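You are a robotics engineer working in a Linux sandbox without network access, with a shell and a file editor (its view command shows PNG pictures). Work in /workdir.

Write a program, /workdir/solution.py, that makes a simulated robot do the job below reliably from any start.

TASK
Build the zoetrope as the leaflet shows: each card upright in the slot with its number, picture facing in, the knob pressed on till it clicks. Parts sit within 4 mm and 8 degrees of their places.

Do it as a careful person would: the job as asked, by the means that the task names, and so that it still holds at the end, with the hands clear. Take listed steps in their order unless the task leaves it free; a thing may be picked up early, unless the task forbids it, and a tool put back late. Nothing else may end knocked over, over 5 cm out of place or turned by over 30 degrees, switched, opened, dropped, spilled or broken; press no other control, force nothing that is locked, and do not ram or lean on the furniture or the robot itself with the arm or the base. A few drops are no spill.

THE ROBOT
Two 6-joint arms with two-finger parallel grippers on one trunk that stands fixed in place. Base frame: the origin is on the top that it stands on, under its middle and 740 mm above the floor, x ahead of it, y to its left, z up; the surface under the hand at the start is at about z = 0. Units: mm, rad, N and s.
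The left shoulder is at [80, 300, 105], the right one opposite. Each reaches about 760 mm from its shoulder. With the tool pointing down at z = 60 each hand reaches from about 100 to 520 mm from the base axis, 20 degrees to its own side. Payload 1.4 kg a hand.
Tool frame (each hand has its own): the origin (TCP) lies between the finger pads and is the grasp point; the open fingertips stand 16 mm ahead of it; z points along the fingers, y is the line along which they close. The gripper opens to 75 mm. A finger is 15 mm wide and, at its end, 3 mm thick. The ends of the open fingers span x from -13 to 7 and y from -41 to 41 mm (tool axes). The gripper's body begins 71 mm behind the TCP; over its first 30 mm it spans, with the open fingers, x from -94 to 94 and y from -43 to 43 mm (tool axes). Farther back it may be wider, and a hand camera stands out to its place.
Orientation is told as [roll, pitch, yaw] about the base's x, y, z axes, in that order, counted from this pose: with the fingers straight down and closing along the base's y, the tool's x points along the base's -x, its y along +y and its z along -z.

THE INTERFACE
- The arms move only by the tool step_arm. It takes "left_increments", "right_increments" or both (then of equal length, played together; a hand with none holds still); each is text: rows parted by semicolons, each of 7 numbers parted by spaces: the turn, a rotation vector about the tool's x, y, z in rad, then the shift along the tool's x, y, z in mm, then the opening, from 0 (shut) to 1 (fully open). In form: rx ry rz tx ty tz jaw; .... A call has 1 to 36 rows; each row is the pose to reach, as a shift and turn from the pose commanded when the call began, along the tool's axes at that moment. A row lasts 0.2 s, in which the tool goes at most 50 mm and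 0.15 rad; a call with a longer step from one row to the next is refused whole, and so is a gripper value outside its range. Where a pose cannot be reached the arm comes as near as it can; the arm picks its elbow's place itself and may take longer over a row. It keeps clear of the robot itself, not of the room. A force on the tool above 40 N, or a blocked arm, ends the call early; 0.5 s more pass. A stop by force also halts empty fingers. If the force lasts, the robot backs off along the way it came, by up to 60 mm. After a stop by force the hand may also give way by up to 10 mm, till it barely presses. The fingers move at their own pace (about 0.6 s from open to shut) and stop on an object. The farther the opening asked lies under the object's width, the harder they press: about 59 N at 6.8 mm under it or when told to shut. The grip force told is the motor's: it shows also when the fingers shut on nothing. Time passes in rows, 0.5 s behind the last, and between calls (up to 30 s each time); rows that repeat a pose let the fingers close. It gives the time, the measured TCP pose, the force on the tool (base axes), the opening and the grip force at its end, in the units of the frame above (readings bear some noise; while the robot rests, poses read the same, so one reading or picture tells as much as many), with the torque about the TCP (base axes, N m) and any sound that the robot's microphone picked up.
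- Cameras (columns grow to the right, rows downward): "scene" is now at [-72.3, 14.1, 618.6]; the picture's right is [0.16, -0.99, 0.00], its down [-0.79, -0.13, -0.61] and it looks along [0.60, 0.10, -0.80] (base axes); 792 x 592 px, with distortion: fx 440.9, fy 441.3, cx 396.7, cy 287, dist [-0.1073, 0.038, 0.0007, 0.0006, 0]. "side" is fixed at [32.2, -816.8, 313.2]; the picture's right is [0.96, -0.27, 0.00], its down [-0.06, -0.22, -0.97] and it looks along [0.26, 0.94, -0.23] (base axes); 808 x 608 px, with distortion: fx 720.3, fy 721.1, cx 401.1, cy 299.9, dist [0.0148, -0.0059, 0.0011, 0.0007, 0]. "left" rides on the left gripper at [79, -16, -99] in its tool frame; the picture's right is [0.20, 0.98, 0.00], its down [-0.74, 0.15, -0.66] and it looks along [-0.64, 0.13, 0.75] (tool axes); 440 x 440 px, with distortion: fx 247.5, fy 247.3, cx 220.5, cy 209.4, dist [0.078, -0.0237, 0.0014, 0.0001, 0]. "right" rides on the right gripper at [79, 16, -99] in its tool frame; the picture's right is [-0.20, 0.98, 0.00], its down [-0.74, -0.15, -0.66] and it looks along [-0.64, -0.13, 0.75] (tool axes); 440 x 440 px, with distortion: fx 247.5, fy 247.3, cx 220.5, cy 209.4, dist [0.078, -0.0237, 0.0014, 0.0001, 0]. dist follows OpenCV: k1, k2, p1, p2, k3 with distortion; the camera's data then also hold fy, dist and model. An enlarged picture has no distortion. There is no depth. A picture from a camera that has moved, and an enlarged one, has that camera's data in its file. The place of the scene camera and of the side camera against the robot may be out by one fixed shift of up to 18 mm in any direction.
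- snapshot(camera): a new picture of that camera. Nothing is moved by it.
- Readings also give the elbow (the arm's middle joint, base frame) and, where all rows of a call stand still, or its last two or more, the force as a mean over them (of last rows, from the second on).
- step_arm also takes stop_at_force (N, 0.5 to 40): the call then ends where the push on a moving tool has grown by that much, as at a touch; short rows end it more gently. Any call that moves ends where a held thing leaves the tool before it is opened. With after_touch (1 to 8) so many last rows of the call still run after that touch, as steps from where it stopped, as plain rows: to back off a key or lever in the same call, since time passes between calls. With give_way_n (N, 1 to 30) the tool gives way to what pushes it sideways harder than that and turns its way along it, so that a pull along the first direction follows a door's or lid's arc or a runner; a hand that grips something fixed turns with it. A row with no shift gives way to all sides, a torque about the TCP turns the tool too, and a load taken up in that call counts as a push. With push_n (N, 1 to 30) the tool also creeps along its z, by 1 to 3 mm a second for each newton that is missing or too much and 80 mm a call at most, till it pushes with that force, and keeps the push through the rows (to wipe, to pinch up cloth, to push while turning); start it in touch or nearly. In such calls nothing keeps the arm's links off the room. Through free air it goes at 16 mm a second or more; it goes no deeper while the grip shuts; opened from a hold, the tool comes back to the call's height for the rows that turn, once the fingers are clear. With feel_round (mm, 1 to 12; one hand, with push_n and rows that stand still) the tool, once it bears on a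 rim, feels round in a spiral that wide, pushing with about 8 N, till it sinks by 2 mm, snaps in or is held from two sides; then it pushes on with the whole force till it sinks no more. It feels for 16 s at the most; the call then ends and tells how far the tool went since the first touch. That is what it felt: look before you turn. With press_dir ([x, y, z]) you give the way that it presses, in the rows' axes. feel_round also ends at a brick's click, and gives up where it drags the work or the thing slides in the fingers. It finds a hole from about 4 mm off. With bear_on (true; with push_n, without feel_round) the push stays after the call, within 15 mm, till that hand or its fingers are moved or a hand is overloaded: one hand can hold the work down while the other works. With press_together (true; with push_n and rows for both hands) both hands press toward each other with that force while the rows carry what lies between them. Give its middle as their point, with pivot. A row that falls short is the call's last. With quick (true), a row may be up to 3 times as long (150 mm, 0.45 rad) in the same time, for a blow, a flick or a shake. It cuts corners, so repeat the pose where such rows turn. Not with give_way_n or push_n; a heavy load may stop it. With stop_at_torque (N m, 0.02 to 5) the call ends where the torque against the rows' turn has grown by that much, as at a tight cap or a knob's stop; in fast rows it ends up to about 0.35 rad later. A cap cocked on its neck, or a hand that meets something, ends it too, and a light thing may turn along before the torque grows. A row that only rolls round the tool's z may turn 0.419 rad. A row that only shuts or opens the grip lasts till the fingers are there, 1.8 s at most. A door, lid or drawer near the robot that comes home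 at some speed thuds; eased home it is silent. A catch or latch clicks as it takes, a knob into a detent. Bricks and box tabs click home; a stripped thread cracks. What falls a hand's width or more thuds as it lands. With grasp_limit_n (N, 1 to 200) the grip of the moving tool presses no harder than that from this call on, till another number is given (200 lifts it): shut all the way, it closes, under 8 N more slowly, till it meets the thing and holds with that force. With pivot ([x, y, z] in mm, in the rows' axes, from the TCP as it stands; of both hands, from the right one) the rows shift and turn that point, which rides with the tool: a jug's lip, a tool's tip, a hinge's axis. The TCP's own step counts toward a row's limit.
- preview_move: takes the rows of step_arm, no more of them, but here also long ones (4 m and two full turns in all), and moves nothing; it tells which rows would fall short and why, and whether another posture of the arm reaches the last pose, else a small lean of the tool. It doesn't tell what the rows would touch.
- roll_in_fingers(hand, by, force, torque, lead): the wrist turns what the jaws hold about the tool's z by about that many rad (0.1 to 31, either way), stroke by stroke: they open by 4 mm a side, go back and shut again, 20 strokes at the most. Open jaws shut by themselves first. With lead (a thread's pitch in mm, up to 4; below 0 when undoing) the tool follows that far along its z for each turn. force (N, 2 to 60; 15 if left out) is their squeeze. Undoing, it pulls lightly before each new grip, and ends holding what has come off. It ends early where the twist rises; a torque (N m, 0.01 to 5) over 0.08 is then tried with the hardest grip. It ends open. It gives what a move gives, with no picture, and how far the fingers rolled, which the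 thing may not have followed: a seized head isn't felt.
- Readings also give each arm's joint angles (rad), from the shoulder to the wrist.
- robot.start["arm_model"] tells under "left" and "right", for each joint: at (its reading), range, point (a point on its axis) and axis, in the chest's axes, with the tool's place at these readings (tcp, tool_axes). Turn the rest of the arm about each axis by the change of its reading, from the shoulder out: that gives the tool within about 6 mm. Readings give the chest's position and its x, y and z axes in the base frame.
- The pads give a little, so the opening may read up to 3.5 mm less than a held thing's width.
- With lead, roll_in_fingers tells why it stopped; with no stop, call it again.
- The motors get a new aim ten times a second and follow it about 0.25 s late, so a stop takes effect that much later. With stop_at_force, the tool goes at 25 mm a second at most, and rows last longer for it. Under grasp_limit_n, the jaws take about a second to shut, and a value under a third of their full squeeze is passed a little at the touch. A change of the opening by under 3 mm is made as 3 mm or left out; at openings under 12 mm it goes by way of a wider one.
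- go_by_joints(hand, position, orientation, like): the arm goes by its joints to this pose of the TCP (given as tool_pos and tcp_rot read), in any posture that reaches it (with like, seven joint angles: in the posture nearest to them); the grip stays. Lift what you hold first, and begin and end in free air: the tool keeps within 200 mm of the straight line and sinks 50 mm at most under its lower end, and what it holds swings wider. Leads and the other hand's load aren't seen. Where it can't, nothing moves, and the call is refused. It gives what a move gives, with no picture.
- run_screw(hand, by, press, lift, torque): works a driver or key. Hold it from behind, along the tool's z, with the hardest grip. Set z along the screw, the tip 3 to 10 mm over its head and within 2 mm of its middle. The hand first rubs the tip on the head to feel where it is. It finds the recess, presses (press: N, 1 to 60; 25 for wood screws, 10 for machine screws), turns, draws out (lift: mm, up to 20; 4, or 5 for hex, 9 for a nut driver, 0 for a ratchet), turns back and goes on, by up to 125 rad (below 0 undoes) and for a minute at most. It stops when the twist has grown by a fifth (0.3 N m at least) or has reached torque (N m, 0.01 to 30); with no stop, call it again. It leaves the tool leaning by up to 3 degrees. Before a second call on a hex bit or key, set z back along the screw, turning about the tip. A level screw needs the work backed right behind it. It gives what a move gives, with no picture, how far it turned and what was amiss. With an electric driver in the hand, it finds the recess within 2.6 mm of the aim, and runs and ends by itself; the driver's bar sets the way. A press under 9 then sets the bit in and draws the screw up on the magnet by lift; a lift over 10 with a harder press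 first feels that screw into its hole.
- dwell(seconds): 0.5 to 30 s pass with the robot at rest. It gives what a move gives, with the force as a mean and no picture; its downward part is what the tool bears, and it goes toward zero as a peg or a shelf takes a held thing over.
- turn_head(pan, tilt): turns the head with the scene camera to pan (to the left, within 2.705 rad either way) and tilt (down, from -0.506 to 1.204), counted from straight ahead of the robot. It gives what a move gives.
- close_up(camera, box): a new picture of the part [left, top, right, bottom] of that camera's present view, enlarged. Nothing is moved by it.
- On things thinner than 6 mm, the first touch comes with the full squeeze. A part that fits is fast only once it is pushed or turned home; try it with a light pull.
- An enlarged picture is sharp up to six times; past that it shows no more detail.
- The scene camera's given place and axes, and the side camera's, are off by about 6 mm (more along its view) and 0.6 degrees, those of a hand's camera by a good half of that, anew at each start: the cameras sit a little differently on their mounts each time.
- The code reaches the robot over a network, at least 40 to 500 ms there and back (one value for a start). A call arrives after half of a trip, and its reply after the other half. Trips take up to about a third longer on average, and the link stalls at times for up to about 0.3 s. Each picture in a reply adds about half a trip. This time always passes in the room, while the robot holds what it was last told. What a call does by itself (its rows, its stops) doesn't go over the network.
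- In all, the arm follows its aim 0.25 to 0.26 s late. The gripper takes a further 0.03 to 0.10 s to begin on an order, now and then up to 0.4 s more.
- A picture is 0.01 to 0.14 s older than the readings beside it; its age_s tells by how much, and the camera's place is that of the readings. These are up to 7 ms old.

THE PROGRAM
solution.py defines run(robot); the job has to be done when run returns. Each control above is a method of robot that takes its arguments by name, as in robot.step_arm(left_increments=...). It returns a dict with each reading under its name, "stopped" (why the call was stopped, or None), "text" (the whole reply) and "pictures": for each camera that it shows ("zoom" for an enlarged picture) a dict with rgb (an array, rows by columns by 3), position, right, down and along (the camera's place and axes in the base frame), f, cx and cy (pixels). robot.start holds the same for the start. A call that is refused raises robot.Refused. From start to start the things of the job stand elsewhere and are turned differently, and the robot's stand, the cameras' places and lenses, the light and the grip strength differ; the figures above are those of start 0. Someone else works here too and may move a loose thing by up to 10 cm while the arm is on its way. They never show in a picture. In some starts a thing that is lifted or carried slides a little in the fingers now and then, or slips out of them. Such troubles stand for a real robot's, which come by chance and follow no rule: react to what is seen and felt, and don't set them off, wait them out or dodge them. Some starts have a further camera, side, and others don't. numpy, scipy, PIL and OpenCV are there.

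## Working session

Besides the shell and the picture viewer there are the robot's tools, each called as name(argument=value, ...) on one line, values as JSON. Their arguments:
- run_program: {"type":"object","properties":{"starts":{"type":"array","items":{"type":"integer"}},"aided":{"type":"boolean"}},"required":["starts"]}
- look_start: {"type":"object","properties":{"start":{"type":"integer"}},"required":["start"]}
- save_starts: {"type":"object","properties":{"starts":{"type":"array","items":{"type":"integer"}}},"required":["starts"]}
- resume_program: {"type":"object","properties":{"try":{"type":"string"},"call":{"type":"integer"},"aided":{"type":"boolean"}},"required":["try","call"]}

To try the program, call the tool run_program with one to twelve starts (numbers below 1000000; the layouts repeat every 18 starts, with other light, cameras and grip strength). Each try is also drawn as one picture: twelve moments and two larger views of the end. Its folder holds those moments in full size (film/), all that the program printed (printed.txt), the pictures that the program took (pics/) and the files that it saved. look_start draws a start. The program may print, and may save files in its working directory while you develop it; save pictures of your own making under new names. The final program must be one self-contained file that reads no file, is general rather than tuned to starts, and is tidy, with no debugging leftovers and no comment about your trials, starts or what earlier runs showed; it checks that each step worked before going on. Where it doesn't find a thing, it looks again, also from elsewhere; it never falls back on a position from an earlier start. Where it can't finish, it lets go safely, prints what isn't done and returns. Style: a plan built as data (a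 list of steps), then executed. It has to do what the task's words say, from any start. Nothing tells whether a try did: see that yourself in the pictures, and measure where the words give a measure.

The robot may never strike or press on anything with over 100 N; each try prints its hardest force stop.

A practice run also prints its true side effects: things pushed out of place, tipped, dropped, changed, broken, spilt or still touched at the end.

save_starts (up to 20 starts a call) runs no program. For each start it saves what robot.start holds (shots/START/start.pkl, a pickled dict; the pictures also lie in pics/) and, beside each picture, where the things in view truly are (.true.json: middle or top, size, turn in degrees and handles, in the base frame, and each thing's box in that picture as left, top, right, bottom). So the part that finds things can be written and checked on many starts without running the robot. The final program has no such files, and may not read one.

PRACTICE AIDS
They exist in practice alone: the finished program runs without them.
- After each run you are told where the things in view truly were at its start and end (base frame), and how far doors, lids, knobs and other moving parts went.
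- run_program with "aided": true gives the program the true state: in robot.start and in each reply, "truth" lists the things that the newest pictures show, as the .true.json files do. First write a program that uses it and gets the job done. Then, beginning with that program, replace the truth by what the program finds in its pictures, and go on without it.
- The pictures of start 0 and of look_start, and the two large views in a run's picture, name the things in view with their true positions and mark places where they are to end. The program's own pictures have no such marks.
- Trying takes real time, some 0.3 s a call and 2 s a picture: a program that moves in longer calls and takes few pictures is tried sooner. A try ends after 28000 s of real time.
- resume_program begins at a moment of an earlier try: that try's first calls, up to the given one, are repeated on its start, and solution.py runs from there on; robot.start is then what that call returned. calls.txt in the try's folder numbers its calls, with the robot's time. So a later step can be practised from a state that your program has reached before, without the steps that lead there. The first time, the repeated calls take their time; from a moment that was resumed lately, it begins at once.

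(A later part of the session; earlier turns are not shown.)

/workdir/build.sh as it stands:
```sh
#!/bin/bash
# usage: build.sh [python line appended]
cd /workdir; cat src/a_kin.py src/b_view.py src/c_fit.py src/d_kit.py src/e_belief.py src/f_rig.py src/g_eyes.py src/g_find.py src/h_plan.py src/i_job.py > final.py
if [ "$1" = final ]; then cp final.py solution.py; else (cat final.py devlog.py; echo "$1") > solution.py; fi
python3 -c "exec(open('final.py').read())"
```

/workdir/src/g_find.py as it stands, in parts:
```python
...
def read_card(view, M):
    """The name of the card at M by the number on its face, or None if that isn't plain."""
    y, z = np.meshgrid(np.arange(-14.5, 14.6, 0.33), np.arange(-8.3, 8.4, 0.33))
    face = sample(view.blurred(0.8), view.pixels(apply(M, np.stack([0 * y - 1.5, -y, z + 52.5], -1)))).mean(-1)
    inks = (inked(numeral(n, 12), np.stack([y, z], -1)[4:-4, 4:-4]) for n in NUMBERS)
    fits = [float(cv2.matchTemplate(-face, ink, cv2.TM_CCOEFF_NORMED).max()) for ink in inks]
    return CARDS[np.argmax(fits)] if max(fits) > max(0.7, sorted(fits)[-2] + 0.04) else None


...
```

```bash
cd /workdir && cat src/i_job.py; cat devlog.py; cat lg.sh; cat ed.py
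```

```text
# ---------------------------------------------------------------- taking and putting down

GRIP_FORCE = 40


class Handler(Planner):
    """Picks parts up and lets them go, and gets back to a safe state after trouble."""

    def holder(self, name):
        return next((side for side, arm in self.arms.items() if arm.held == name), None)

    def lose(self, name, why):
        side = self.holder(name)
        if side:
            self.arms[side].held = None
            self.belief.attach(name, "board")
            self.dropped.add(name)
        self.belief.shape.pop(name, None)
        self.last_seen[name] = self.at(name)[:3, 3]
        raise Trouble(f"the {name} {why}")

    def miss(self, name, why):
        """Gives up on a part's place, unless it is in a hand, where `recover` checks on it."""
        if self.holder(name):
            raise Trouble(f"the {name} {why}")
        self.lose(name, why)

    def rise(self, side, height, **options):
        """Lifts a hand, and at least far enough for it and its load to be off the spindle."""
        held = self.arms[side].held
        spindle = self.spindle_over(self.at(held)[:3, 3] if held else apply(self.at(side), PAD))
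        self.line(side, raised(self.at(side), max(height, spindle + 14)), **options)

    def stand_by(self, side, busy):
        self.watch_from(other(side), apply(self.at("stand"), EZ * 110), busy)

    def reach_round(self, name, side, tool, seen_by):
        """Brings the open fingers round a part, by sight. False if the part isn't there."""
        opening = opening_for(name)

        def over(height):
            T = self.at(name) @ tool
            return raised(T, height + np.clip(0.7 - self.headroom([(T, hand_shape(opening))]), 0, 2.5))

        pads = apply(over(0), PAD)
        top = apply(self.at(name), np.vstack([circle(PARTS[name].width / 2, z) for z in (0, PARTS[name].height)]))[:, 2].max()
        clear = max(top - pads[2], self.spindle_over(pads)) + 11
        self.travel(side, over(clear + 18), opening)
        idle = max(self.reply[side + "_ft_force"][2], 0)
        for stage in range(5):
            if name not in self.look(side, *seen_by, frame_by=apply(self.at(name), PARTS[name].shape.cloud)):
                return False
            miss = (np.abs(apply(inv(self.at(side)) @ over(0), PAD) - PAD) / (2.0, 1.5, 3.0 if name in CARDS else 1.3)).max()
            last = stage == 4 or self.reply[side + "_ft_force"][2] > idle + 9
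            if miss < 1 + 1.5 * last:
                return True
            if last or self.headroom([(over(0), hand_shape(opening))]) < -1:
                raise Trouble(f"the fingers don't get round the {name} that way")
            if stage:
                self.line(side, over(0), pace=12 if miss > 5 else 5, free=False)
            elif self.belief.deviation(side, name) < 2.5:
                self.line(side, over(clear), over(0), pace=14, free=False)
            else:
                self.line(side, over(clear), pace=14)

    def pick(self, name, grasp):
        side, belief = grasp.side, self.belief
        if grasp.turned_over:
            belief.shift(name, other_way_up(name))
        self.failed_grasps.append((side, self.at(name) @ grasp.tool))
        way = [raised(T, rise) @ grasp.tool for T, rise in ((self.at(name), 0), (self.at(name), 60), (grasp.goal, 100), (grasp.goal, 0))]
        self.stand_by(side, way)
        if not self.reach_round(name, side, grasp.tool, [name, "board"]):
            self.lose(name, "is not where it was")
        self.grip(side, 0, grasp_limit_n=GRIP_FORCE)
        if abs(self.arms[side].width + 1.2 - PARTS[name].width) > 3:
            self.lose(name, "was missed")
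        belief.attach(name, side)
        self.arms[side].held = name
        belief.loosen(name, doubt_of(0.04, 1.0))
        self.rise(side, 30, pace=14, free=False, rest=0)
        self.check_hold(side)
        self.failed_grasps.pop()
        self.dropped.discard(name)

    def check_hold(self, side):
        name = self.arms[side].held
        if self.arms[side].width < min(PARTS[name].width - 2, 12) or not self.look(side, name):
            self.lose(name, "is not in the fingers")

    def hand_for(self, side, goal):
        return goal @ inv(self.belief.place[self.arms[side].held])

    def carry(self, side, *goals, **options):
        self.line(side, *(self.hand_for(side, goal) for goal in goals), **options)

    def let_go(self, side, parent, T, doubt):
        arm = self.arms[side]
        self.grip(side, opening_for(arm.held) - 3)
        self.belief.put(arm.held, parent, T, doubt)
        arm.held = None
        self.rise(side, 30, pace=20, rest=1, free=False)

    def put_down(self, side, goal):
        name = self.arms[side].held
        self.travel(side, self.hand_for(side, raised(goal, 28)))
        self.check_hold(side)
        view = self.picture(side)
        for mark in ("board", "stand", "disc", "ring"):
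            if mark in self.belief.shape:
                self.sight(view, mark, 0.5)
        self.look("scene", name)
        self.carry(side, raised(goal, -1 - min(self.belief.deviation("board", name), 4)), pace=7, free=False)
        self.let_go(side, "board", inv(self.at("board")) @ goal, doubt_of(0.03, 4))
        if not self.look(side, name):
            self.belief.shape.pop(name)

    def fetch(self, name, goals):
        """Gets a part into a hand in a way that suits one of the goals. Gives that hand and that goal."""
        side = self.holder(name)
        if side:
            return side, min(goals, key=lambda goal: stride(goal, self.at(name)) - 1000 * joint_margin(
                self.belief.joints_for(side, self.hand_for(side, goal))))
        for _ in range(3):
            if name not in self.belief.shape:
                self.find(name)
            grasp = self.choose(name, goals)
            if grasp:
                self.pick(name, grasp)
                return grasp.side, grasp.goal
            grasp = self.detour(name, goals)
            self.pick(name, grasp)
            self.put_down(grasp.side, grasp.goal)
        raise Trouble(f"the {name} won't lie so that it can be taken")

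    def recover(self):
        """Opens empty fingers and lifts a hand that is among the things, so that a step can begin again."""
        for side, arm in self.arms.items():
            with suppress(Trouble):
                if arm.held:
                    self.check_hold(side)
            with suppress(Trouble, self.robot.Refused):
                if not arm.held and arm.jaw == 0:
                    self.grip(side, arm.width + 13)
                if self.room(side, self.belief.joints[side], self.obstacles([arm.held]), arm.width) < 25:
                    self.rise(side, 35, pace=14, free=False)
            with suppress(self.robot.Refused):
                if not arm.in_step:
                    self.take_aim(side)


# ---------------------------------------------------------------- the steps

class Builder(Handler):
    """The steps of the job. Each checks its result, and can be run again after trouble."""

    def wake(self):
        """Clears the view, and finds how each hand's camera sits by its own fingers."""
        for side, arm in self.arms.items():
            self.take_aim(side, 40)
            for jaw in (FULL_OPENING, 16):
                if jaw != arm.jaw:
                    self.park(side, jaw=jaw)
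                self.sight(self.picture(side, apply(self.at(side), hand_shape(arm.width).rows[:, :3]), 10), side, 0.45)

    def calibrate(self):
        """Ties each arm to the board by a look at the stand."""
        point = apply(self.at("stand"), EZ * 110)
        for side in SIDES:
            cloud = self.obstacles(["board"], other(side))
            poses = [self.viewpoint(side, point, bearing(point - FOOT[side]), dip, far) for dip in (0.45, 0.6) for far in (330, 400, 470)]
            self.travel(side, min(poses, key=lambda T: self.strain(side, T, FULL_OPENING, cloud) + max(130 - T[2, 3], 0)), FULL_OPENING)
            if "stand" not in self.look(side, "stand", "board"):
                raise Trouble(f"the {side} camera doesn't see the stand")

    def find_parts(self):
        chart = self.chart("scene")
        for name in ("disc", "ring", "collar", "sleeve", "knob", "washer"):
            if name not in self.belief.shape:
                self.find(name, chart)
                chart = self.chart("scene") if PARTS[name].patch > 50 else chart

    def misfit(self, name, goal):
        """How far a part's foot is off a goal, in the goal's axes, and how far it leans from it."""
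        step = inv(goal) @ self.at(name)
        return step[:3, 3], tilt(step)

    def on_spindle(self, turn, height):
        return self.at("stand") @ raised(spun(turn), height)

    def gauge(self, name, side, wide=False):
        """Where a part's foot is against the stand's, seen from two or three sides."""
        X = apply(self.at(name), PARTS[name].shape.cloud)
        X = np.vstack([X, apply(self.at("stand"), np.outer((0 if PARTS[name].patch > 50 else 90, SPINDLE_TIP), EZ))])
        below, seen = STACK[:STACK.index(name)][2:], []
        for camera in (side, other(side), "scene"):
            if name not in seen or self.belief.deviation("stand", name) > 0.45 + 0.5 * wide:
                seen += self.look(camera, "stand", *below, name, frame_by=None if wide else X)
        if name not in seen:
            self.miss(name, "is not to be seen at the spindle")
        return self.misfit(name, self.at("stand"))[0]

    def lower_onto_spindle(self, name):
        """Fetches a part and takes it down the spindle as far as the hand has room. Gives that hand."""
        part = PARTS[name]
        spokes = bearing(self.belief.place["disc"][:3, 0]) + np.arange(3) * part.period
        turns = spokes if name == "ring" else [bearing(turn[:3, 0]) for turn in ROUND]
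        side, goal = self.fetch(name, [self.on_spindle(turn, part.seat) for turn in turns])
        turn, entry = bearing((inv(self.at("stand")) @ goal)[:3, 0]), SPINDLE_TIP - part.recess
        self.travel(side, self.hand_for(side, self.on_spindle(turn, SPINDLE_TIP + 20)))
        self.stand_by(side, [self.hand_for(side, goal)])
        self.belief.loosen(name, doubt_of(0.02, 0.5))
        self.gauge(name, side, wide=True)
        for attempt in range(5):
            for _ in range(4):
                self.carry(side, self.on_spindle(turn, entry + 3), pace=7, rest=2)
                if norm(self.gauge(name, side)[:2]) < 1.0:
                    break
            inside = max(entry - 10, part.seat + 3)
            self.carry(side, self.on_spindle(turn, inside), pace=3.5, free=False, rest=1 + 2 * bool(attempt), press=min(attempt, 2) * 1.5)
            if self.gauge(name, side)[2] < max(entry - 5, inside + 3):
                break
        else:
            raise Trouble(f"the {name} doesn't go on the spindle")
        low = max(part.seat + 3, SPINDLE_TIP - free_length(name, inv(self.belief.place[name])))
        if inside - low > 45:
            self.carry(side, self.on_spindle(turn, low + 25), pace=14, free=False, rest=1)
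            self.gauge(name, side)
        self.carry(side, self.on_spindle(turn, low), pace=8, free=False)
        return side

    def leave_on_spindle(self, name, side):
        turn = bearing(self.belief.between("stand", name)[0][:3, 0])
        self.let_go(side, "stand", raised(spun(turn), PARTS[name].seat), doubt_of((0.01, 0.01, 0.05), (0.3, 0.3, 2.5)))
        if abs(self.gauge(name, side, wide=True)[2] - PARTS[name].seat) > 2.5:
            raise Trouble(f"the {name} is not down on its seat")

    def thread(self, name):
        self.leave_on_spindle(name, self.lower_onto_spindle(name))

    def clicked(self):
        return "snap" in self.heard or "click" in self.heard

    def press_on(self, name):
        if self.clicked() and self.belief.parent[name] == "stand":
            return
        self.heard = ""
        side = self.lower_onto_spindle(name)
        home = self.belief.joints_for(side, raised(self.at(side), PARTS[name].seat - self.misfit(name, self.at("stand"))[0][2]))
        with suppress(Trouble):
            for press in np.arange(2, 15, 1.5):
                if not self.clicked() and norm(self.reply[side + "_ft_force"]) < 33:
                    self.drive(side, [home], free=False, press=press, start=home)
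        self.drive(side, [home], free=False, start=home)
        self.leave_on_spindle(name, side)
        if not self.clicked():
            raise Trouble(f"the {name} didn't click")

    def slot(self, n, turn=0.0):
        return self.at("disc") @ spun(turn) @ slot_frame(n)

    def turn_disc(self, angle):
        """Turns the disc by its hub."""
        for _ in range(6):
            if abs(angle) < 0.14:
                return
            stroke, rate = angle / math.ceil(abs(angle) / 2.2), self.rater("disc")
            tools = [(side, turn @ grip_frame(30, lean)) for side, lean, turn in product(SIDES, LEANS[3:12], ROUND)]
            for stroke in (stroke, stroke / 2, stroke / 4):
                costs = [sum(rate(side, self.at("disc") @ spun(a) @ tool, 95) for a in (0, stroke)) for side, tool in tools]
                if min(costs) < 14:
                    break
            else:
                break
            side, tool = tools[np.argmin(costs)]
            self.stand_by(side, [self.at("disc") @ spun(a) @ tool for a in (0, stroke, stroke / 2)])
            if not self.reach_round("disc", side, tool, ["disc", "sleeve"]):
                break
            self.grip(side, 0, grasp_limit_n=15)
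            start = self.belief.place["disc"]
            self.line(side, *(self.at("disc") @ spun(a) @ tool for a in np.linspace(0, stroke, 12)[1:]), pace=38, free=False, rest=2)
            self.grip(side, opening_for("disc"))
            self.belief.shift("disc", spun(stroke), doubt_of((0.003, 0.003, 0.06), 0))
            self.look(side, "disc", "sleeve")
            self.line(side, raised(self.at("disc") @ tool, 85), pace=25, rest=1, free=False)
            self.look(side, "disc", "sleeve")
            angle = wrap(angle - bearing((inv(start) @ self.belief.place["disc"])[:3, 0]))
        raise Trouble("the disc can't be turned")

    def bring_slot_round(self, n):
        """Turns the disc, unless card n goes in easily as it stands, so that it and the next few do."""
        name, count = CARDS[n - 1], len(ROUND)
        rate = self.rater(name, [name, *CARDS[:n]])
        grasps = [self.choose(name, [self.slot(n, k * 2 * math.pi / count)], rate=rate) for k in range(count)]
        costs = np.array([grasp.cost if grasp else math.inf for grasp in grasps])
        easy = costs < costs.min() + 2.0
        if easy.any() and costs[0] > costs.min() + 3.5:
            def run_of(k):
                following = [(k - 2 * step) % count for step in range(min(4, 13 - n))]
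                return np.cumprod(easy[following]).sum() - 0.02 * np.minimum(costs[following], 20).sum() - 0.02 * min(k, count - k)
            self.turn_disc(wrap(max(range(count), key=run_of) * 2 * math.pi / count))

    def insert(self, n):
        name, belief, mouth = CARDS[n - 1], self.belief, DISC_TOP - SLOT_FLOOR
        if name not in belief.shape:
            self.find(name)
        if not self.holder(name):
            self.bring_slot_round(n)
        side, _ = self.fetch(name, [self.slot(n)])

        def near(out, up):
            return self.slot(n) @ frame(None, (out, 0, up))

        def gauge(doubt=2.0):
            belief.loosen("disc", doubt_of((0.002, 0.002, 0.01), 0))
            seen = set()
            for camera in (side, "scene", other(side)):
                if len(seen) < 2 or belief.deviation("disc", name) > doubt:
                    seen.update(self.look(camera, "disc", name))
            if name not in seen:
                self.miss(name, "is not to be seen at its slot")
            return self.misfit(name, self.slot(n))

        self.travel(side, self.hand_for(side, near(24, mouth + 20)))
        belief.loosen(name, doubt_of(0.02, 0.5))
        gauge()
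        way = [near(7, mouth + 4)]
        for attempt in range(5):
            for _ in range(4):
                self.carry(side, *way, near(0, mouth + 2.5), pace=7, rest=2)
                way = []
                if (np.abs(gauge(0.6)[0][:2]) < (1.2, 0.9)).all():
                    break
            self.carry(side, near(0, 0.5), pace=2.5, free=False, rest=1 + 2 * bool(attempt), press=min(attempt, 1))
            if gauge()[0][2] < 4:
                break
            way = [raised(self.at(name), 3)]
        else:
            raise Trouble(f"the {name} doesn't go into its slot")
        self.let_go(side, "disc", slot_frame(n), doubt_of((0.02, 0.04, 0.02), (0.3, 1.2, 1.0)))
        off, lean = gauge()
        if norm(off) > 3.2 or lean > 0.1:
            raise Trouble(f"the {name} doesn't stand right in its slot")


# ---------------------------------------------------------------- the plan

@dataclass(frozen=True)
class Step:
    aim: str
    action: callable
    arguments: tuple = ()


PLAN = [
    Step("clear the view and check the hands' cameras", Builder.wake),
    Step("find the stand and the board", Builder.find_board),
    Step("find and read the cards", Builder.find_cards),
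    Step("find the other parts", Builder.find_parts),
    Step("look at the stand with each hand", Builder.calibrate),
    *(Step(f"put the {name} on the spindle", Builder.thread, (name,)) for name in ("collar", "disc", "sleeve")),
    *(Step(f"stand card {n} in slot {n}", Builder.insert, (n,)) for n in NUMBERS),
    *(Step(f"put the {name} on the spindle", Builder.thread, (name,)) for name in ("ring", "washer")),
    Step("press the knob on till it clicks", Builder.press_on, ("knob",)),
]
ATTEMPTS = 6


def carry_out(builder, step):
    for _ in range(ATTEMPTS):
        try:
            step.action(builder, *step.arguments)
            return True
        except (Trouble, builder.robot.Refused) as trouble:
            print(f"{step.aim}: {trouble}")
            builder.recover()
    return False


def run(robot):
    builder = Builder(robot)
    for k, step in enumerate(PLAN):
        if not carry_out(builder, step):
            print("Not done: " + "; ".join(step.aim for step in PLAN[k:]))
            break
    for side in SIDES:
        builder.park(side)


import os, pickle, time, traceback
np.set_printoptions(precision=1, suppress=True, linewidth=220)
LOG = open('log.txt', 'a'); CALLS = [0]; T0 = time.time(); os.makedirs('dbg', exist_ok=True); TRUTH = []
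def log(*a): LOG.write(' '.join(map(str, ('%3d' % CALLS[0], *a))) + '\n'); LOG.flush()
_print = print
def print(*a): _print(str(a[0])[:110]); log('PRINT', *a)
def show(T): return '%s r%s' % (T[:3, 3], np.degrees(rotvec(T[:3, :3])))
class Counted:
    def __init__(s, r): s.__dict__['r'] = r
    def __getattr__(s, k):
        v = getattr(s.r, k)
        if k in ('start', 'Refused'): return v
        def f(**kw):
            CALLS[0] += 1
            if os.path.exists('/workdir/STOP') or os.path.exists('STOP'): raise SystemError('stopped by hand')
            try: out = v(**kw)
            except s.r.Refused as e:
                log('REFUSED', k, e); raise
            if out.get('stopped'): log('STOPPED', out['stopped'])
            known = ('left_', 'right_', 'left joints', 'right joints', 'chest', 'head pan', 'time_s', 'truth')
            extra = [l for l in out.get('text', '').split('\n') if l.strip() and not l.startswith(known)]
            if extra and k not in ('snapshot', 'close_up'): log('TEXT', ' | '.join(extra)[:400], [key for key in out if not key.startswith(known)])
            return out
        return f
def wrapm(cls, name):
    old = getattr(cls, name)
    def deco(f): setattr(cls, name, lambda s, *a, **k: f(old, s, *a, **k))
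    return deco
@wrapm(Rig, 'drive')
def _(old, s, side, path, *a, **k):
    q0 = s.belief.joints[side]; t = time.time(); t0 = s.reply['time_s']; P = lambda q: forward(side, q)[:3, 3]
    old(s, side, path, *a, **k)
    log(' drive', side, 'by', P(path[-1]) - P(q0), 'short', P(path[-1]) - P(s.belief.joints[side]), 'dq', (path[-1] - s.belief.joints[side]) * 1000, 'F', s.reply[side + '_ft_force'], 'w', s.arms[side].width, '%.1fs' % (time.time() - t))
@wrapm(Rig, 'grip')
def _(old, s, side, jaw, **k):
    old(s, side, jaw, **k); log(' grip', side, jaw, '->', s.arms[side].width, s.reply[side + '_grasp_force'])
@wrapm(Eyes, 'picture')
def _(old, s, *a, **k):
    v = old(s, *a, **k); v.n = CALLS[0]; v.dbg = v.rgb[..., ::-1].copy(); cv2.imwrite('dbg/%03d.jpg' % v.n, v.dbg)
    pickle.dump((dict(rgb=cv2.imencode('.jpg', v.rgb, [1, 97, cv2.IMWRITE_JPEG_SAMPLING_FACTOR, cv2.IMWRITE_JPEG_SAMPLING_FACTOR_444])[1], f=v.f[0], fy=v.f[1], cx=v.c[0], cy=v.c[1]), v.camera, state_of(s)), open('dbg/%03d.pkl' % v.n, 'wb'))
    return v
def state_of(s):
    b = s.belief
    return dict(belief=dict(parent=dict(b.parent), place=dict(b.place), rows=dict(b.rows), joints=dict(b.joints), offsets={k: v.copy() for k, v in b.offsets.items()}, P=b.P.copy()),
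                arms={k: {n: v for n, v in vars(a).items() if n != 'camera'} for k, a in s.arms.items()}, shapes=list(b.shape), calls=CALLS[0],
                rest={k: v for k, v in vars(s).items() if k not in ('robot', 'belief', 'arms', 'at', 'reply')})
def shape_named(n):
    return PARTS[n].shape if n in PARTS else dict(board=BOARD, holder=HOLDER, peg=PEG, leaflet=LEAFLET).get(n.split()[0])
def restore(s, st):
    vars(s.belief).update(st['belief']); vars(s).update(st.get('rest', {}))
    for k, a in st['arms'].items(): vars(s.arms[k]).update(a)
    s.belief.shape = {n: shape_named(n) for n in st['shapes'] if shape_named(n)}
@wrapm(Eyes, 'match')
def _(old, s, view, name, shape, *a, **k):
    t = time.time(); out = old(s, view, name, shape, *a, **k); m = out[0]; tag = '  see' + ('+' if a or k else '')
    if m is None: log(tag, view.camera, name, 'nothing')
    else:
        R = s.at(name)[:3, :3]
        log(tag, view.camera, name, 'score %.2f/%.2f n %d sur %.1f' % (m.score, m.closure, m.count, m.surprise), 'step', R @ m.step[3:], np.degrees(R @ m.step[:3]), '%.2fs' % (time.time() - t))
        if hasattr(view, 'dbg'):
            e = shape.outline(inv(m.M)[:3, 3]); uv = image_edges(view, m.M, *e[:3])[1][s.visibility(view.camera, name, shape)(m.M, e[0])]
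            for p in uv[view.shows(uv)]: cv2.circle(view.dbg, tuple(np.round(p * 8).astype(int)), 6, (0, 255, 0) if m.score > .36 else (255, 0, 0), -1, cv2.LINE_AA, 3)
            cv2.imwrite('dbg/%03d.jpg' % view.n, view.dbg)
    return out
@wrapm(Builder, 'misfit')
def _(old, s, name, goal):
    T = inv(goal) @ s.at(name)
    log(' rel', name, show(T if name in CARDS else T @ spun(-bearing(T[:3, 0]))), '%.2f' % s.belief.deviation('disc' if name in CARDS else 'stand', name)); return old(s, name, goal)
@wrapm(Handler, 'pick')
def _(old, s, name, g):
    log('PICK', name, g.side, 'cost %.1f lean %.0f' % (g.cost, math.degrees(math.pi - tilt(g.tool))), 'at', s.at(name)[:3, 3], 'q', s.belief.joints_for(g.side, s.at(name) @ (other_way_up(name) if g.turned_over else np.eye(4)) @ g.tool), 'to', g.goal[:3, 3], s.belief.joints_for(g.side, g.goal @ g.tool))
    old(s, name, g); log(' in hand', show(g.tool @ s.belief.place[name]))
@wrapm(Builder, 'turn_disc')
def _(old, s, a): log('TURN', round(math.degrees(a))); old(s, a)
@wrapm(Finder, 'settle')
def _(old, s, name, T, view):
    old(s, name, T, view); T = s.at(name); c = apply(T, PARTS[name].shape.middle)
    tr = min(TRUTH, key=lambda t: math.dist(t['centre'], c), default=None)
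    log('FOUND', name, c, 'tilt %.0f yaw %.0f' % (math.degrees(tilt(T)), math.degrees(bearing(T[:3, 0]))), *((tr['name'], c - tr['centre'], tr['tilt'], tr['yaw']) if tr and math.dist(tr['centre'], c) < 25 else ()))
def save(rig, tag): pickle.dump(state_of(rig), open(f'state_{tag}.pkl', 'wb')); log('SAVED', tag, 'real %.0f sim %.0f cpu %.0f' % (time.time() - T0, rig.reply['time_s'], time.process_time()))
RESUME, FIRST, LAST = None, 0, 99
_carry_out, _run = carry_out, run
def carry_out(b, step):
    k = PLAN.index(step)
    if k == 0 and RESUME:
        st = pickle.load(open(RESUME, 'rb')); restore(b, st); b.read(b.robot.start); CALLS[0] = st.get('calls', 0)
    if not FIRST <= k <= LAST: return True
    ok = _carry_out(b, step); save(b, k); return ok
def run(robot):
    TRUTH.extend(robot.start.get('truth') or [])
    try: _run(Counted(robot)); log('END')
    except Exception: log('CRASH', traceback.format_exc())
#!/bin/bash
# short log of runs
for d in "$@"; do echo "== $d"; grep -v "  see\| drive \| grip \|FOUND card\| rel \| in hand\|TEXT stops so far[^|]*$" $d/log.txt | cut -c1-${W:-170}; done
def sub(f, a, b):
    f = '/workdir/' + (f if '.' in f else 'src/' + f + '.py')
    s = open(f).read(); assert s.count(a) == 1, (f, a, s.count(a)); open(f, 'w').write(s.replace(a, b))
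def between(f, a, z, b):
    """replaces from the start of a up to (not including) z"""
    f = '/workdir/' + (f if '.' in f else 'src/' + f + '.py')
    s = open(f).read(); assert s.count(a) == 1, (f, a, s.count(a)); i = s.index(a); j = s.index(z, i + len(a)) if z else len(s)
    open(f, 'w').write(s[:i] + b + s[j:])
```

```bash
cd /workdir && cat off.py t16.py; ls runs; df -h . | tail -1
```

```text
# offline harness: exec final.py + helpers to rebuild a Builder from a dbg pickle
import os, sys, pickle, time, glob, json
exec(open('/workdir/final.py').read())
np.set_printoptions(precision=1, suppress=True, linewidth=220)
def shape_named(n):
    return PARTS[n].shape if n in PARTS else dict(board=BOARD, holder=HOLDER, peg=PEG, leaflet=LEAFLET).get(n.split()[0])
def show(T): return '%s r%s' % (T[:3, 3], np.degrees(rotvec(T[:3, :3])))
def from_state(st):
    s = Builder.__new__(Builder); s.belief = Belief(); s.arms = {k: Arm(k) for k in SIDES}; s.at = s.belief.at
    vars(s.belief).update(st['belief']); vars(s).update(st.get('rest', {}))
    for k, a in st['arms'].items(): vars(s.arms[k]).update(a)
    s.belief.shape = {n: shape_named(n) for n in st['shapes'] if shape_named(n)}
    return s
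def load(run, n):
    pic, cam, st = pickle.load(open('/workdir/runs/%s/dbg/%03d.pkl' % (run, n), 'rb'))
    pic = dict(pic, rgb=cv2.imdecode(pic['rgb'], 1))
    return from_state(st), View(pic, cam)
def draw(s, view, name, M, shape=None, img=None, col=(0, 255, 0)):
    shape = shape or s.belief.shape[name]
    img = view.rgb[..., ::-1].copy() if img is None else img
    e = shape.outline(inv(M)[:3, 3]); uv = image_edges(view, M, *e[:3])[1][s.visibility(view.camera, name, shape)(M, e[0])]
    for p in uv[view.shows(uv)]: cv2.circle(img, tuple(np.round(p * 8).astype(int)), 6, col, -1, cv2.LINE_AA, 3)
    return img
def sheet(imgs, cols, w, out):
    imgs = [cv2.resize(i, (w, int(w * i.shape[0] / i.shape[1])), interpolation=cv2.INTER_AREA) for i in imgs]
    h = max(i.shape[0] for i in imgs); rows = -(-len(imgs) // cols); S = np.zeros((rows * h, cols * w, 3), np.uint8)
    for k, i in enumerate(imgs): S[k // cols * h:k // cols * h + i.shape[0], k % cols * w:k % cols * w + w] = i
    cv2.imwrite(out, S)
from off import *
import re, off, inspect
src = open('final.py').read(); src = src[src.index('def read_card'):src.index('class Finder')]
cases = []
for run in ('013_start1', '013_start2', '013_start4', '014_start6', '014_start10', '014_start11'):
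    ns = sorted({int(m[1]) for l in open(f'runs/{run}/log.txt') for m in [re.match(r'\s*(\d+)\s+see\+ scene card 1 score 0\.[7-9]', l)] if m})[:12]
    for n in ns:
        s, v = load(run, n); s.picture = lambda *a, **k: v; s.last_seen = {}
        E = s.at('scene camera'); d = E[:3, :3] @ v.rays(v.size / 2); spot = E[:3, 3] + d * (41 - E[2, 3]) / d[2] - EZ * 17
        sc, T, _ = s.examine('scene', 'card 1', spot)
        if sc > .5: cases.append((v, inv(E) @ T))
print(len(cases)); np.set_printoptions(precision=2)
for h, z in ((12, 52.5), (11, 52.5), (11.5, 52.5), (12.5, 52.5), (12, 51.5), (12, 53.3)):
    ns = dict(vars(off)); exec(src.replace('numeral(n, 12)', f'numeral(n, {h})').replace('52.5', str(z)).replace('return CARDS', 'return sorted(fits)#'), ns)
    F = np.array([ns['read_card'](*c) for c in cases]); print(h, z, 'best min/mean %.2f %.2f' % (F[:, -1].min(), F[:, -1].mean()), 'margin', np.sort(F[:, -1] - F[:, -2])[:8])
s, v = load('014_start10', 40); t = time.time(); V = list(s.vantages()); print(len(V), time.time() - t)
for side, T, seen in V[:14]: print(side, T[:3, 3], s.belief.joints_for(side, T), seen.sum())
002_start0
003_start0
004_start0
004_start3
005_start1
006_start0
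007_start0
008_start0
009_start0
010_start0
011_start0
012_start0
013_start1
013_start2
013_start4
013_start6
014_start10
014_start11
014_start4
014_start6
/dev/vda        252G  3.2G   79G   4% /
```

```bash
cd /workdir && sed -i 's/for h, z in (.*):/for h, z in ((12.5, 52.5), (12.8, 52.5), (13, 52.5), (13.3, 52.5), (13.6, 52.5)):/; /^s, v = load/d; /^for side, T, seen/d' t16.py && python3 t16.py
```

```text
70
12.5 52.5 best min/mean 0.63 0.92 margin [0.   0.03 0.03 0.04 0.04 0.04 0.04 0.07]
12.8 52.5 best min/mean 0.67 0.94 margin [0.02 0.05 0.05 0.05 0.06 0.06 0.06 0.09]
13 52.5 best min/mean 0.72 0.95 margin [0.06 0.06 0.06 0.07 0.07 0.07 0.07 0.08]
13.3 52.5 best min/mean 0.71 0.96 margin [0.06 0.07 0.07 0.07 0.07 0.08 0.08 0.08]
13.6 52.5 best min/mean 0.73 0.95 margin [0.07 0.07 0.07 0.07 0.07 0.07 0.07 0.08]
```

```bash
cd /workdir && sed -i 's/numeral(n, 12), np.stack/numeral(n, 13.3), np.stack/' src/g_find.py && ./build.sh "LAST=7"
```

```text
(no output)
```

run_program(starts=[4,6,10,11], aided=true)

```text
start 4: the program ran to its end; ended at 164 s after 136 calls; force stops 0; side effects: none; picture: runs/015_start4/film.png
truly, at the start (base frame, mm): bearing collar middle [189.0, 160.0, 11.0], turned 60.0 degrees; slotted disc middle [232.0, 353.0, 27.0], turned 60.0 degrees; spacer sleeve middle [507.0, 365.0, 26.0], turned 132.0 degrees; picture card middle [260.0, -105.0, 41.0], turned -90.0 degrees; picture card middle [260.0, -177.0, 41.0], turned -90.0 degrees; picture card middle [260.0, -249.0, 41.0], turned -90.0 degrees; picture card middle [260.0, -321.0, 41.0], turned -90.0 degrees; picture card middle [355.0, -105.0, 41.0], turned -90.0 degrees; picture card middle [355.0, -177.0, 41.0], turned -90.0 degrees;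 picture card middle [355.0, -249.0, 41.0], turned -90.0 degrees; picture card middle [355.0, -321.0, 41.0], turned -90.0 degrees; picture card middle [450.0, -105.0, 41.0], turned -90.0 degrees; picture card middle [450.0, -177.0, 41.0], turned -90.0 degrees; picture card middle [450.0, -249.0, 41.0], turned -90.0 degrees; picture card middle [450.0, -321.0, 41.0], turned -90.0 degrees; top ring middle [435.0, 220.0, 22.0], turned -90.0 degrees
truly, at the end (base frame, mm): bearing collar middle [360.0, 30.0, 42.0], turned 153.0 degrees; slotted disc middle [360.0, 30.0, 65.0], turned -30.0 degrees; spacer sleeve middle [360.0, 30.0, 98.0], turned 86.0 degrees; picture card middle [260.0, -105.0, 41.0], turned -90.0 degrees; picture card middle [260.0, -177.0, 41.0], turned -90.0 degrees; picture card middle [260.0, -249.0, 41.0], turned -90.0 degrees; picture card middle [260.0, -321.0, 41.0], turned -90.0 degrees; picture card middle [355.0, -105.0, 41.0], turned -90.0 degrees; picture card middle [355.0, -177.0, 41.0], turned -90.0 degrees; picture card middle [355.0, -249.0, 41.0], turned -90.0 degrees; picture card middle [355.0, -321.0, 41.0], turned -90.0 degrees; picture card middle [450.0, -105.0, 41.0], turned -90.0 degrees; picture card middle [450.0, -177.0, 41.0], turned -90.0 degrees; picture card middle [450.0, -249.0, 41.0], turned -90.0 degrees; picture card middle [450.0, -321.0, 41.0], turned -90.0 degrees; top ring middle [435.0, 220.0, 22.0], turned -90.0 degrees
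put the sleeve on the spindle: the sleeve is not where it was

start 6: the program ran to its end; ended at 196 s after 137 calls; force stops 0; side effects: none; picture: runs/015_start6/film.png
truly, at the start (base frame, mm): bearing collar middle [110.0, -97.0, 6.0], turned -166.0 degrees; slotted disc middle [217.0, 152.0, 27.0], turned 130.0 degrees; spacer sleeve middle [432.0, 189.0, 26.0], turned 111.0 degrees; picture card middle [260.0, -305.0, 41.0], turned -90.0 degrees; picture card middle [260.0, -377.0, 41.0], turned -90.0 degrees; picture card middle [260.0, -449.0, 41.0], turned -90.0 degrees; picture card middle [260.0, -521.0, 41.0], turned -90.0 degrees; picture card middle [355.0, -305.0, 41.0], turned -90.0 degrees; picture card middle [355.0, -377.0, 41.0], turned -90.0 degrees; picture card middle [355.0, -449.0, 41.0], turned -90.0 degrees; picture card middle [355.0, -521.0, 41.0], turned -90.0 degrees; picture card middle [450.0, -305.0, 41.0], turned -90.0 degrees; picture card middle [450.0, -377.0, 41.0], turned -90.0 degrees; picture card middle [450.0, -449.0, 41.0], turned -90.0 degrees; picture card middle [450.0, -521.0, 41.0], turned -90.0 degrees; top ring middle [435.0, 20.0, 22.0], turned -90.0 degrees
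truly, at the end (base frame, mm): bearing collar middle [360.0, -170.0, 42.0], turned 163.0 degrees; slotted disc middle [360.0, -170.0, 65.0], turned 75.0 degrees; spacer sleeve middle [360.0, -170.0, 98.0], turned 81.0 degrees; picture card middle [260.0, -305.0, 41.0], turned -90.0 degrees; picture card middle [260.0, -377.0, 41.0], turned -90.0 degrees; picture card middle [260.0, -449.0, 41.0], turned -90.0 degrees; picture card middle [260.0, -521.0, 41.0], turned -90.0 degrees; picture card middle [355.0, -305.0, 41.0], turned -90.0 degrees; picture card middle [355.0, -377.0, 41.0], turned -90.0 degrees; picture card middle [355.0, -449.0, 41.0], turned -90.0 degrees; picture card middle [355.0, -521.0, 41.0], turned -90.0 degrees; picture card middle [450.0, -305.0, 41.0], turned -90.0 degrees; picture card middle [450.0, -377.0, 41.0], turned -90.0 degrees; picture card middle [450.0, -449.0, 41.0], turned -90.0 degrees; picture card middle [450.0, -521.0, 41.0], turned -90.0 degrees; top ring middle [435.0, 20.0, 22.0], turned -90.0 degrees

start 10: the program ran to its end; ended at 221 s after 166 calls; force stops 0; side effects: none; picture: runs/015_start10/film.png
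truly, at the start (base frame, mm): bearing collar middle [139.0, 412.0, 6.0], turned 115.0 degrees; slotted disc middle [216.0, 593.0, 27.0], turned -53.0 degrees; spacer sleeve middle [493.0, 554.0, 26.0], turned -36.0 degrees; picture card middle [260.0, 95.0, 41.0], turned -90.0 degrees; picture card middle [260.0, 23.0, 41.0], turned -90.0 degrees; picture card middle [260.0, -49.0, 41.0], turned -90.0 degrees; picture card middle [260.0, -121.0, 41.0], turned -90.0 degrees; picture card middle [355.0, 95.0, 41.0], turned -90.0 degrees; picture card middle [355.0, 23.0, 41.0], turned -90.0 degrees; picture card middle [355.0, -49.0, 41.0], turned -90.0 degrees; picture card middle [355.0, -121.0, 41.0], turned -90.0 degrees; picture card middle [450.0, 95.0, 41.0], turned -90.0 degrees; picture card middle [450.0, 23.0, 41.0], turned -90.0 degrees; picture card middle [450.0, -49.0, 41.0], turned -90.0 degrees; picture card middle [450.0, -121.0, 41.0], turned -90.0 degrees; top ring middle [435.0, 420.0, 22.0], turned -90.0 degrees
truly, at the end (base frame, mm): bearing collar middle [360.0, 230.0, 42.0], turned -21.0 degrees; slotted disc middle [360.0, 230.0, 65.0], turned -135.0 degrees; spacer sleeve middle [360.0, 230.0, 98.0], turned -81.0 degrees; picture card middle [260.0, 95.0, 41.0], turned -90.0 degrees; picture card middle [260.0, 23.0, 41.0], turned -90.0 degrees; picture card middle [260.0, -49.0, 41.0], turned -90.0 degrees; picture card middle [260.0, -121.0, 41.0], turned -90.0 degrees; picture card middle [355.0, 95.0, 41.0], turned -90.0 degrees; picture card middle [355.0, 23.0, 41.0], turned -90.0 degrees; picture card middle [355.0, -49.0, 41.0], turned -90.0 degrees; picture card middle [355.0, -121.0, 41.0], turned -90.0 degrees; picture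 card middle [450.0, 95.0, 41.0], turned -90.0 degrees; picture card middle [450.0, 23.0, 41.0], turned -90.0 degrees; picture card middle [450.0, -49.0, 41.0], turned -90.0 degrees; picture card middle [450.0, -121.0, 41.0], turned -90.0 degrees; top ring middle [435.0, 420.0, 22.0], turned -90.0 degrees

start 11: the program ran to its end; ended at 191 s after 140 calls; force stops 0; side effects: none; picture: runs/015_start11/film.png
truly, at the start (base frame, mm): bearing collar middle [216.0, 221.0, 16.0], turned 16.0 degrees; slotted disc middle [261.0, 432.0, 27.0], turned -144.0 degrees; spacer sleeve middle [550.0, 387.0, 9.0], turned 96.0 degrees; picture card middle [260.0, -105.0, 41.0], turned -90.0 degrees; picture card middle [260.0, -177.0, 41.0], turned -90.0 degrees; picture card middle [260.0, -249.0, 41.0], turned -90.0 degrees; picture card middle [260.0, -321.0, 41.0], turned -90.0 degrees; picture card middle [355.0, -105.0, 41.0], turned -90.0 degrees; picture card middle [355.0, -177.0, 41.0], turned -90.0 degrees; picture card middle [355.0, -249.0, 41.0], turned -90.0 degrees; picture card middle [355.0, -321.0, 41.0], turned -90.0 degrees; picture card middle [450.0, -105.0, 41.0], turned -90.0 degrees; picture card middle [450.0, -177.0, 41.0], turned -90.0 degrees; picture card middle [450.0, -249.0, 41.0], turned -90.0 degrees; picture card middle [450.0, -321.0, 41.0], turned -90.0 degrees; top ring middle [435.0, 220.0, 22.0], turned -90.0 degrees
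truly, at the end (base frame, mm): bearing collar middle [360.0, 30.0, 42.0], turned 1.0 degrees; slotted disc middle [360.0, 30.0, 65.0], turned 105.0 degrees; spacer sleeve middle [360.0, 30.0, 98.0], turned -55.0 degrees; picture card middle [260.0, -105.0, 41.0], turned -90.0 degrees; picture card middle [260.0, -177.0, 41.0], turned -90.0 degrees; picture card middle [260.0, -249.0, 41.0], turned -90.0 degrees; picture card middle [260.0, -321.0, 41.0], turned -90.0 degrees; picture card middle [355.0, -105.0, 41.0], turned -90.0 degrees; picture card middle [355.0, -177.0, 41.0], turned -90.0 degrees; picture card middle [355.0, -249.0, 41.0], turned -90.0 degrees; picture card middle [355.0, -321.0, 41.0], turned -90.0 degrees; picture card middle [450.0, -105.0, 41.0], turned -90.0 degrees; picture card middle [450.0, -177.0, 41.0], turned -90.0 degrees; picture card middle [450.0, -249.0, 41.0], turned -90.0 degrees; picture card middle [450.0, -321.0, 41.0], turned -90.0 degrees; top ring middle [435.0, 220.0, 22.0], turned -90.0 degrees
```

```bash
cd /workdir && ./lg.sh runs/015_*
```

```text
== runs/015_start10
  8 SAVED 0 real 9 sim 12 cpu 1
 12 SAVED 1 real 13 sim 12 cpu 1
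 25 SAVED 2 real 31 sim 12 cpu 7
 36 FOUND disc [227.  591.4  26.6] tilt 0 yaw -53 slotted disc [11.  -1.6 -0.4] 0 -53.0
 40 FOUND ring [444.3 414.8  21.7] tilt 0 yaw -90 top ring [ 9.3 -5.2 -0.3] 0 -90.0
 52 FOUND collar [148.8 411.6   5.6] tilt 0 yaw 0 bearing collar [ 9.8 -0.4 -0.4] 0 115.0
 61 FOUND sleeve [503.9 549.4  26. ] tilt 0 yaw -0 spacer sleeve [10.9 -4.6  0. ] 0 -36.0
 69 FOUND knob [153.  343.9   5. ] tilt 23 yaw 58
 73 FOUND washer [261.6 338.8  14.4] tilt 0 yaw 0
 73 SAVED 3 real 97 sim 77 cpu 18
 77 SAVED 4 real 105 sim 89 cpu 18
 77 PICK collar left cost 9.4 lean 20 at [146.2 415.9  -0.3] q [ 0.6  0.1  2.3  1.1  0.2 -0.5] to [365.2 230.   35.6] [-0.5  0.1  2.2  0.8  0.3 -1.8]
111 SAVED 5 real 162 sim 138 cpu 21
111 PICK disc left cost 4.9 lean 30 at [222.1 596.7  10.6] q [ 1.1 -0.   2.2  0.4  0.   0.2] to [362.9 230.9  48.4] [-0.2 -0.2  2.2  0.6 -0.1  0. ]
138 SAVED 6 real 218 sim 177 cpu 25
138 PICK sleeve left cost 5.2 lean 35 at [498.3 554.4  10.5] q [ 0.5  0.6  1.5  0.5 -0.   0. ] to [362.4 231.4  82.5] [-0.2 -0.2  2.2  0.6 -0.1 -0. ]
164 SAVED 7 real 263 sim 209 cpu 27
166 END
== runs/015_start11
  8 SAVED 0 real 9 sim 11 cpu 1
 14 SAVED 1 real 14 sim 13 cpu 1
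 27 SAVED 2 real 33 sim 13 cpu 7
 29 FOUND disc [247.7 423.2  25.3] tilt 8 yaw -144 slotted disc [-13.3  -8.8  -1.7] 8 -144.0
 31 FOUND ring [424.2 210.4  21.7] tilt 0 yaw -90 top ring [-10.8  -9.6  -0.3] 0 -90.0
 33 FOUND collar [204.6 208.9  15.6] tilt 0 yaw -0 bearing collar [-11.4 -12.1  -0.4] 0 16.0
 34 FOUND sleeve [541.4 379.9   5.7] tilt 87 yaw 2 spacer sleeve [-8.6 -7.1 -3.3] 90 96.0
 35 FOUND knob [172.8  59.5  12.1] tilt 0 yaw 0
 36 FOUND washer [242.5 129.3  15.3] tilt 0 yaw -0
 36 SAVED 3 real 43 sim 13 cpu 10
 40 SAVED 4 real 51 sim 38 cpu 10
 40 PICK collar right cost 7.0 lean 40 at [208.8 215.1   9.7] q [ 1.3  0.6  1.5  0.3 -0.2 -0.2] to [355.1  25.1  35.6] [ 0.8  0.2  1.9  0.2 -0.  -0.1]
 69 SAVED 5 real 105 sim 80 cpu 12
 69 PICK disc left cost 5.4 lean 35 at [252.4 425.6   8.3] q [ 0.5 -0.4  2.5  0.6  0.2  0.6] to [353.4  25.1  47.5] [-0.7  0.1  2.   0.4 -0.  -0.1]
 98 SAVED 6 real 158 sim 121 cpu 17
 98 PICK sleeve left cost 13.3 lean 105 at [524.3 387.7   5.3] q [ 0.2  0.8  1.1  0.9 -0.1 -0.1] to [330.1 372.2  17.9] [0.3 0.1 2.1 0.8 0.3 1.3]
113 PICK sleeve left cost 7.7 lean 55 at [328.6 373.   16.9] q [ 0.7  0.5  1.8  1.1 -0.5  0.8] to [350.7  29.5  81.5] [-0.7 -0.2  2.3 -0.  -0.1 -0. ]
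138 SAVED 7 real 243 sim 178 cpu 23
140 END
== runs/015_start4
  8 SAVED 0 real 9 sim 12 cpu 1
 12 SAVED 1 real 13 sim 12 cpu 1
 25 SAVED 2 real 33 sim 12 cpu 8
 27 FOUND disc [232.4 353.9  27. ] tilt 0 yaw 61 slotted disc [ 0.4  0.9 -0. ] 0 60.0
 29 FOUND ring [438.  221.   22.1] tilt 0 yaw -90 top ring [3.  1.  0.1] 0 -90.0
 31 FOUND collar [191.2 160.1  11.2] tilt 29 yaw -121 bearing collar [2.2 0.1 0.2] 28 60.0
 32 FOUND sleeve [510.4 366.2  26.4] tilt 0 yaw -0 spacer sleeve [3.4 1.2 0.4] 0 132.0
 33 FOUND knob [162.7  82.5  12.5] tilt 0 yaw 0
 36 FOUND washer [257.2 140.5  15.1] tilt 0 yaw 0
 36 SAVED 3 real 45 sim 12 cpu 11
 40 SAVED 4 real 54 sim 38 cpu 11
 40 PICK collar left cost 9.0 lean 25 at [192.4 163.5   6.1] q [-1.1 -0.3  2.5  0.9  0.1 -1.3] to [363.7  31.4  36. ] [-0.7  0.3  1.8  0.6 -0.1 -0.1]
 66 SAVED 5 real 102 sim 74 cpu 14
 66 PICK disc left cost 6.1 lean 30 at [233.1 355.2  10. ] q [ 0.2 -0.6  2.6  0.7  0.3  0.6] to [362.6  32.5  48. ] [-0.7  0.2  1.8  0.6 -0.1 -0.1]
100 SAVED 6 real 165 sim 114 cpu 19
100 PICK sleeve left cost 5.1 lean 30 at [510.5 366.8  10.1] q [0.1 0.4 1.7 0.5 0.  0.1] to [364.   32.   82.4] [-0.7  0.2  1.7  0.7 -0.1 -0.1]
102 PRINT put the sleeve on the spindle: the sleeve is not where it was
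104 FOUND sleeve [447.2 341.6  26.7] tilt 0 yaw -0
104 PICK sleeve left cost 4.9 lean 30 at [446.9 341.6  10.3] q [ 0.1  0.2  2.   0.4 -0.1 -0.1] to [363.9  32.   82.4] [-0.7  0.2  1.7  0.7 -0.1 -0.1]
134 SAVED 7 real 214 sim 152 cpu 22
136 END
== runs/015_start6
  8 SAVED 0 real 10 sim 12 cpu 1
 14 SAVED 1 real 16 sim 15 cpu 1
 32 SAVED 2 real 45 sim 32 cpu 9
 34 FOUND disc [212.4 150.7  26.5] tilt 0 yaw 130 slotted disc [-4.6 -1.3 -0.5] 0 130.0
 38 FOUND ring [431.4  16.7  21.5] tilt 0 yaw -90 top ring [-3.6 -3.3 -0.5] 0 -90.0
 40 FOUND collar [ 105.3 -100.5    5.5] tilt 0 yaw -0 bearing collar [-4.7 -3.5 -0.5] 0 -166.0
 41 FOUND sleeve [428.7 185.7  25.9] tilt 0 yaw 0 spacer sleeve [-3.3 -3.3 -0.1] 0 111.0
 42 FOUND knob [ 119.  -148.8    9.4] tilt 70 yaw 30
 43 FOUND washer [249.1 -63.5  14.9] tilt 0 yaw -0
 43 SAVED 3 real 58 sim 39 cpu 11
 47 SAVED 4 real 65 sim 53 cpu 12
 47 PICK collar right cost 7.8 lean 25 at [108.3 -95.6  -0.3] q [ 1.4 -0.4  2.6  0.6 -0.2 -0.6] to [ 360.6 -168.5   35.7] [ 0.4  0.   2.1  0.6 -0.  -0.2]
 71 SAVED 5 real 110 sim 88 cpu 14
 71 PICK disc right cost 5.0 lean 35 at [216.6 153.7   9.5] q [ 1.2  0.4  1.7  0.4  0.  -0. ] to [ 360.7 -169.8   47.5] [ 0.4 -0.2  2.2  0.5 -0.1 -0.2]
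111 SAVED 6 real 187 sim 148 cpu 20
111 PICK sleeve left cost 6.6 lean 45 at [434.  187.7   9.6] q [-0.2  0.1  2.3  0.1 -0.2 -0.2] to [ 361.  -170.9   81.6] [-1.   0.6  1.3  0.5 -0.1 -0. ]
135 SAVED 7 real 231 sim 182 cpu 22
137 END
```

```bash
cd /workdir && ./build.sh ""
```

```text
(no output)
```

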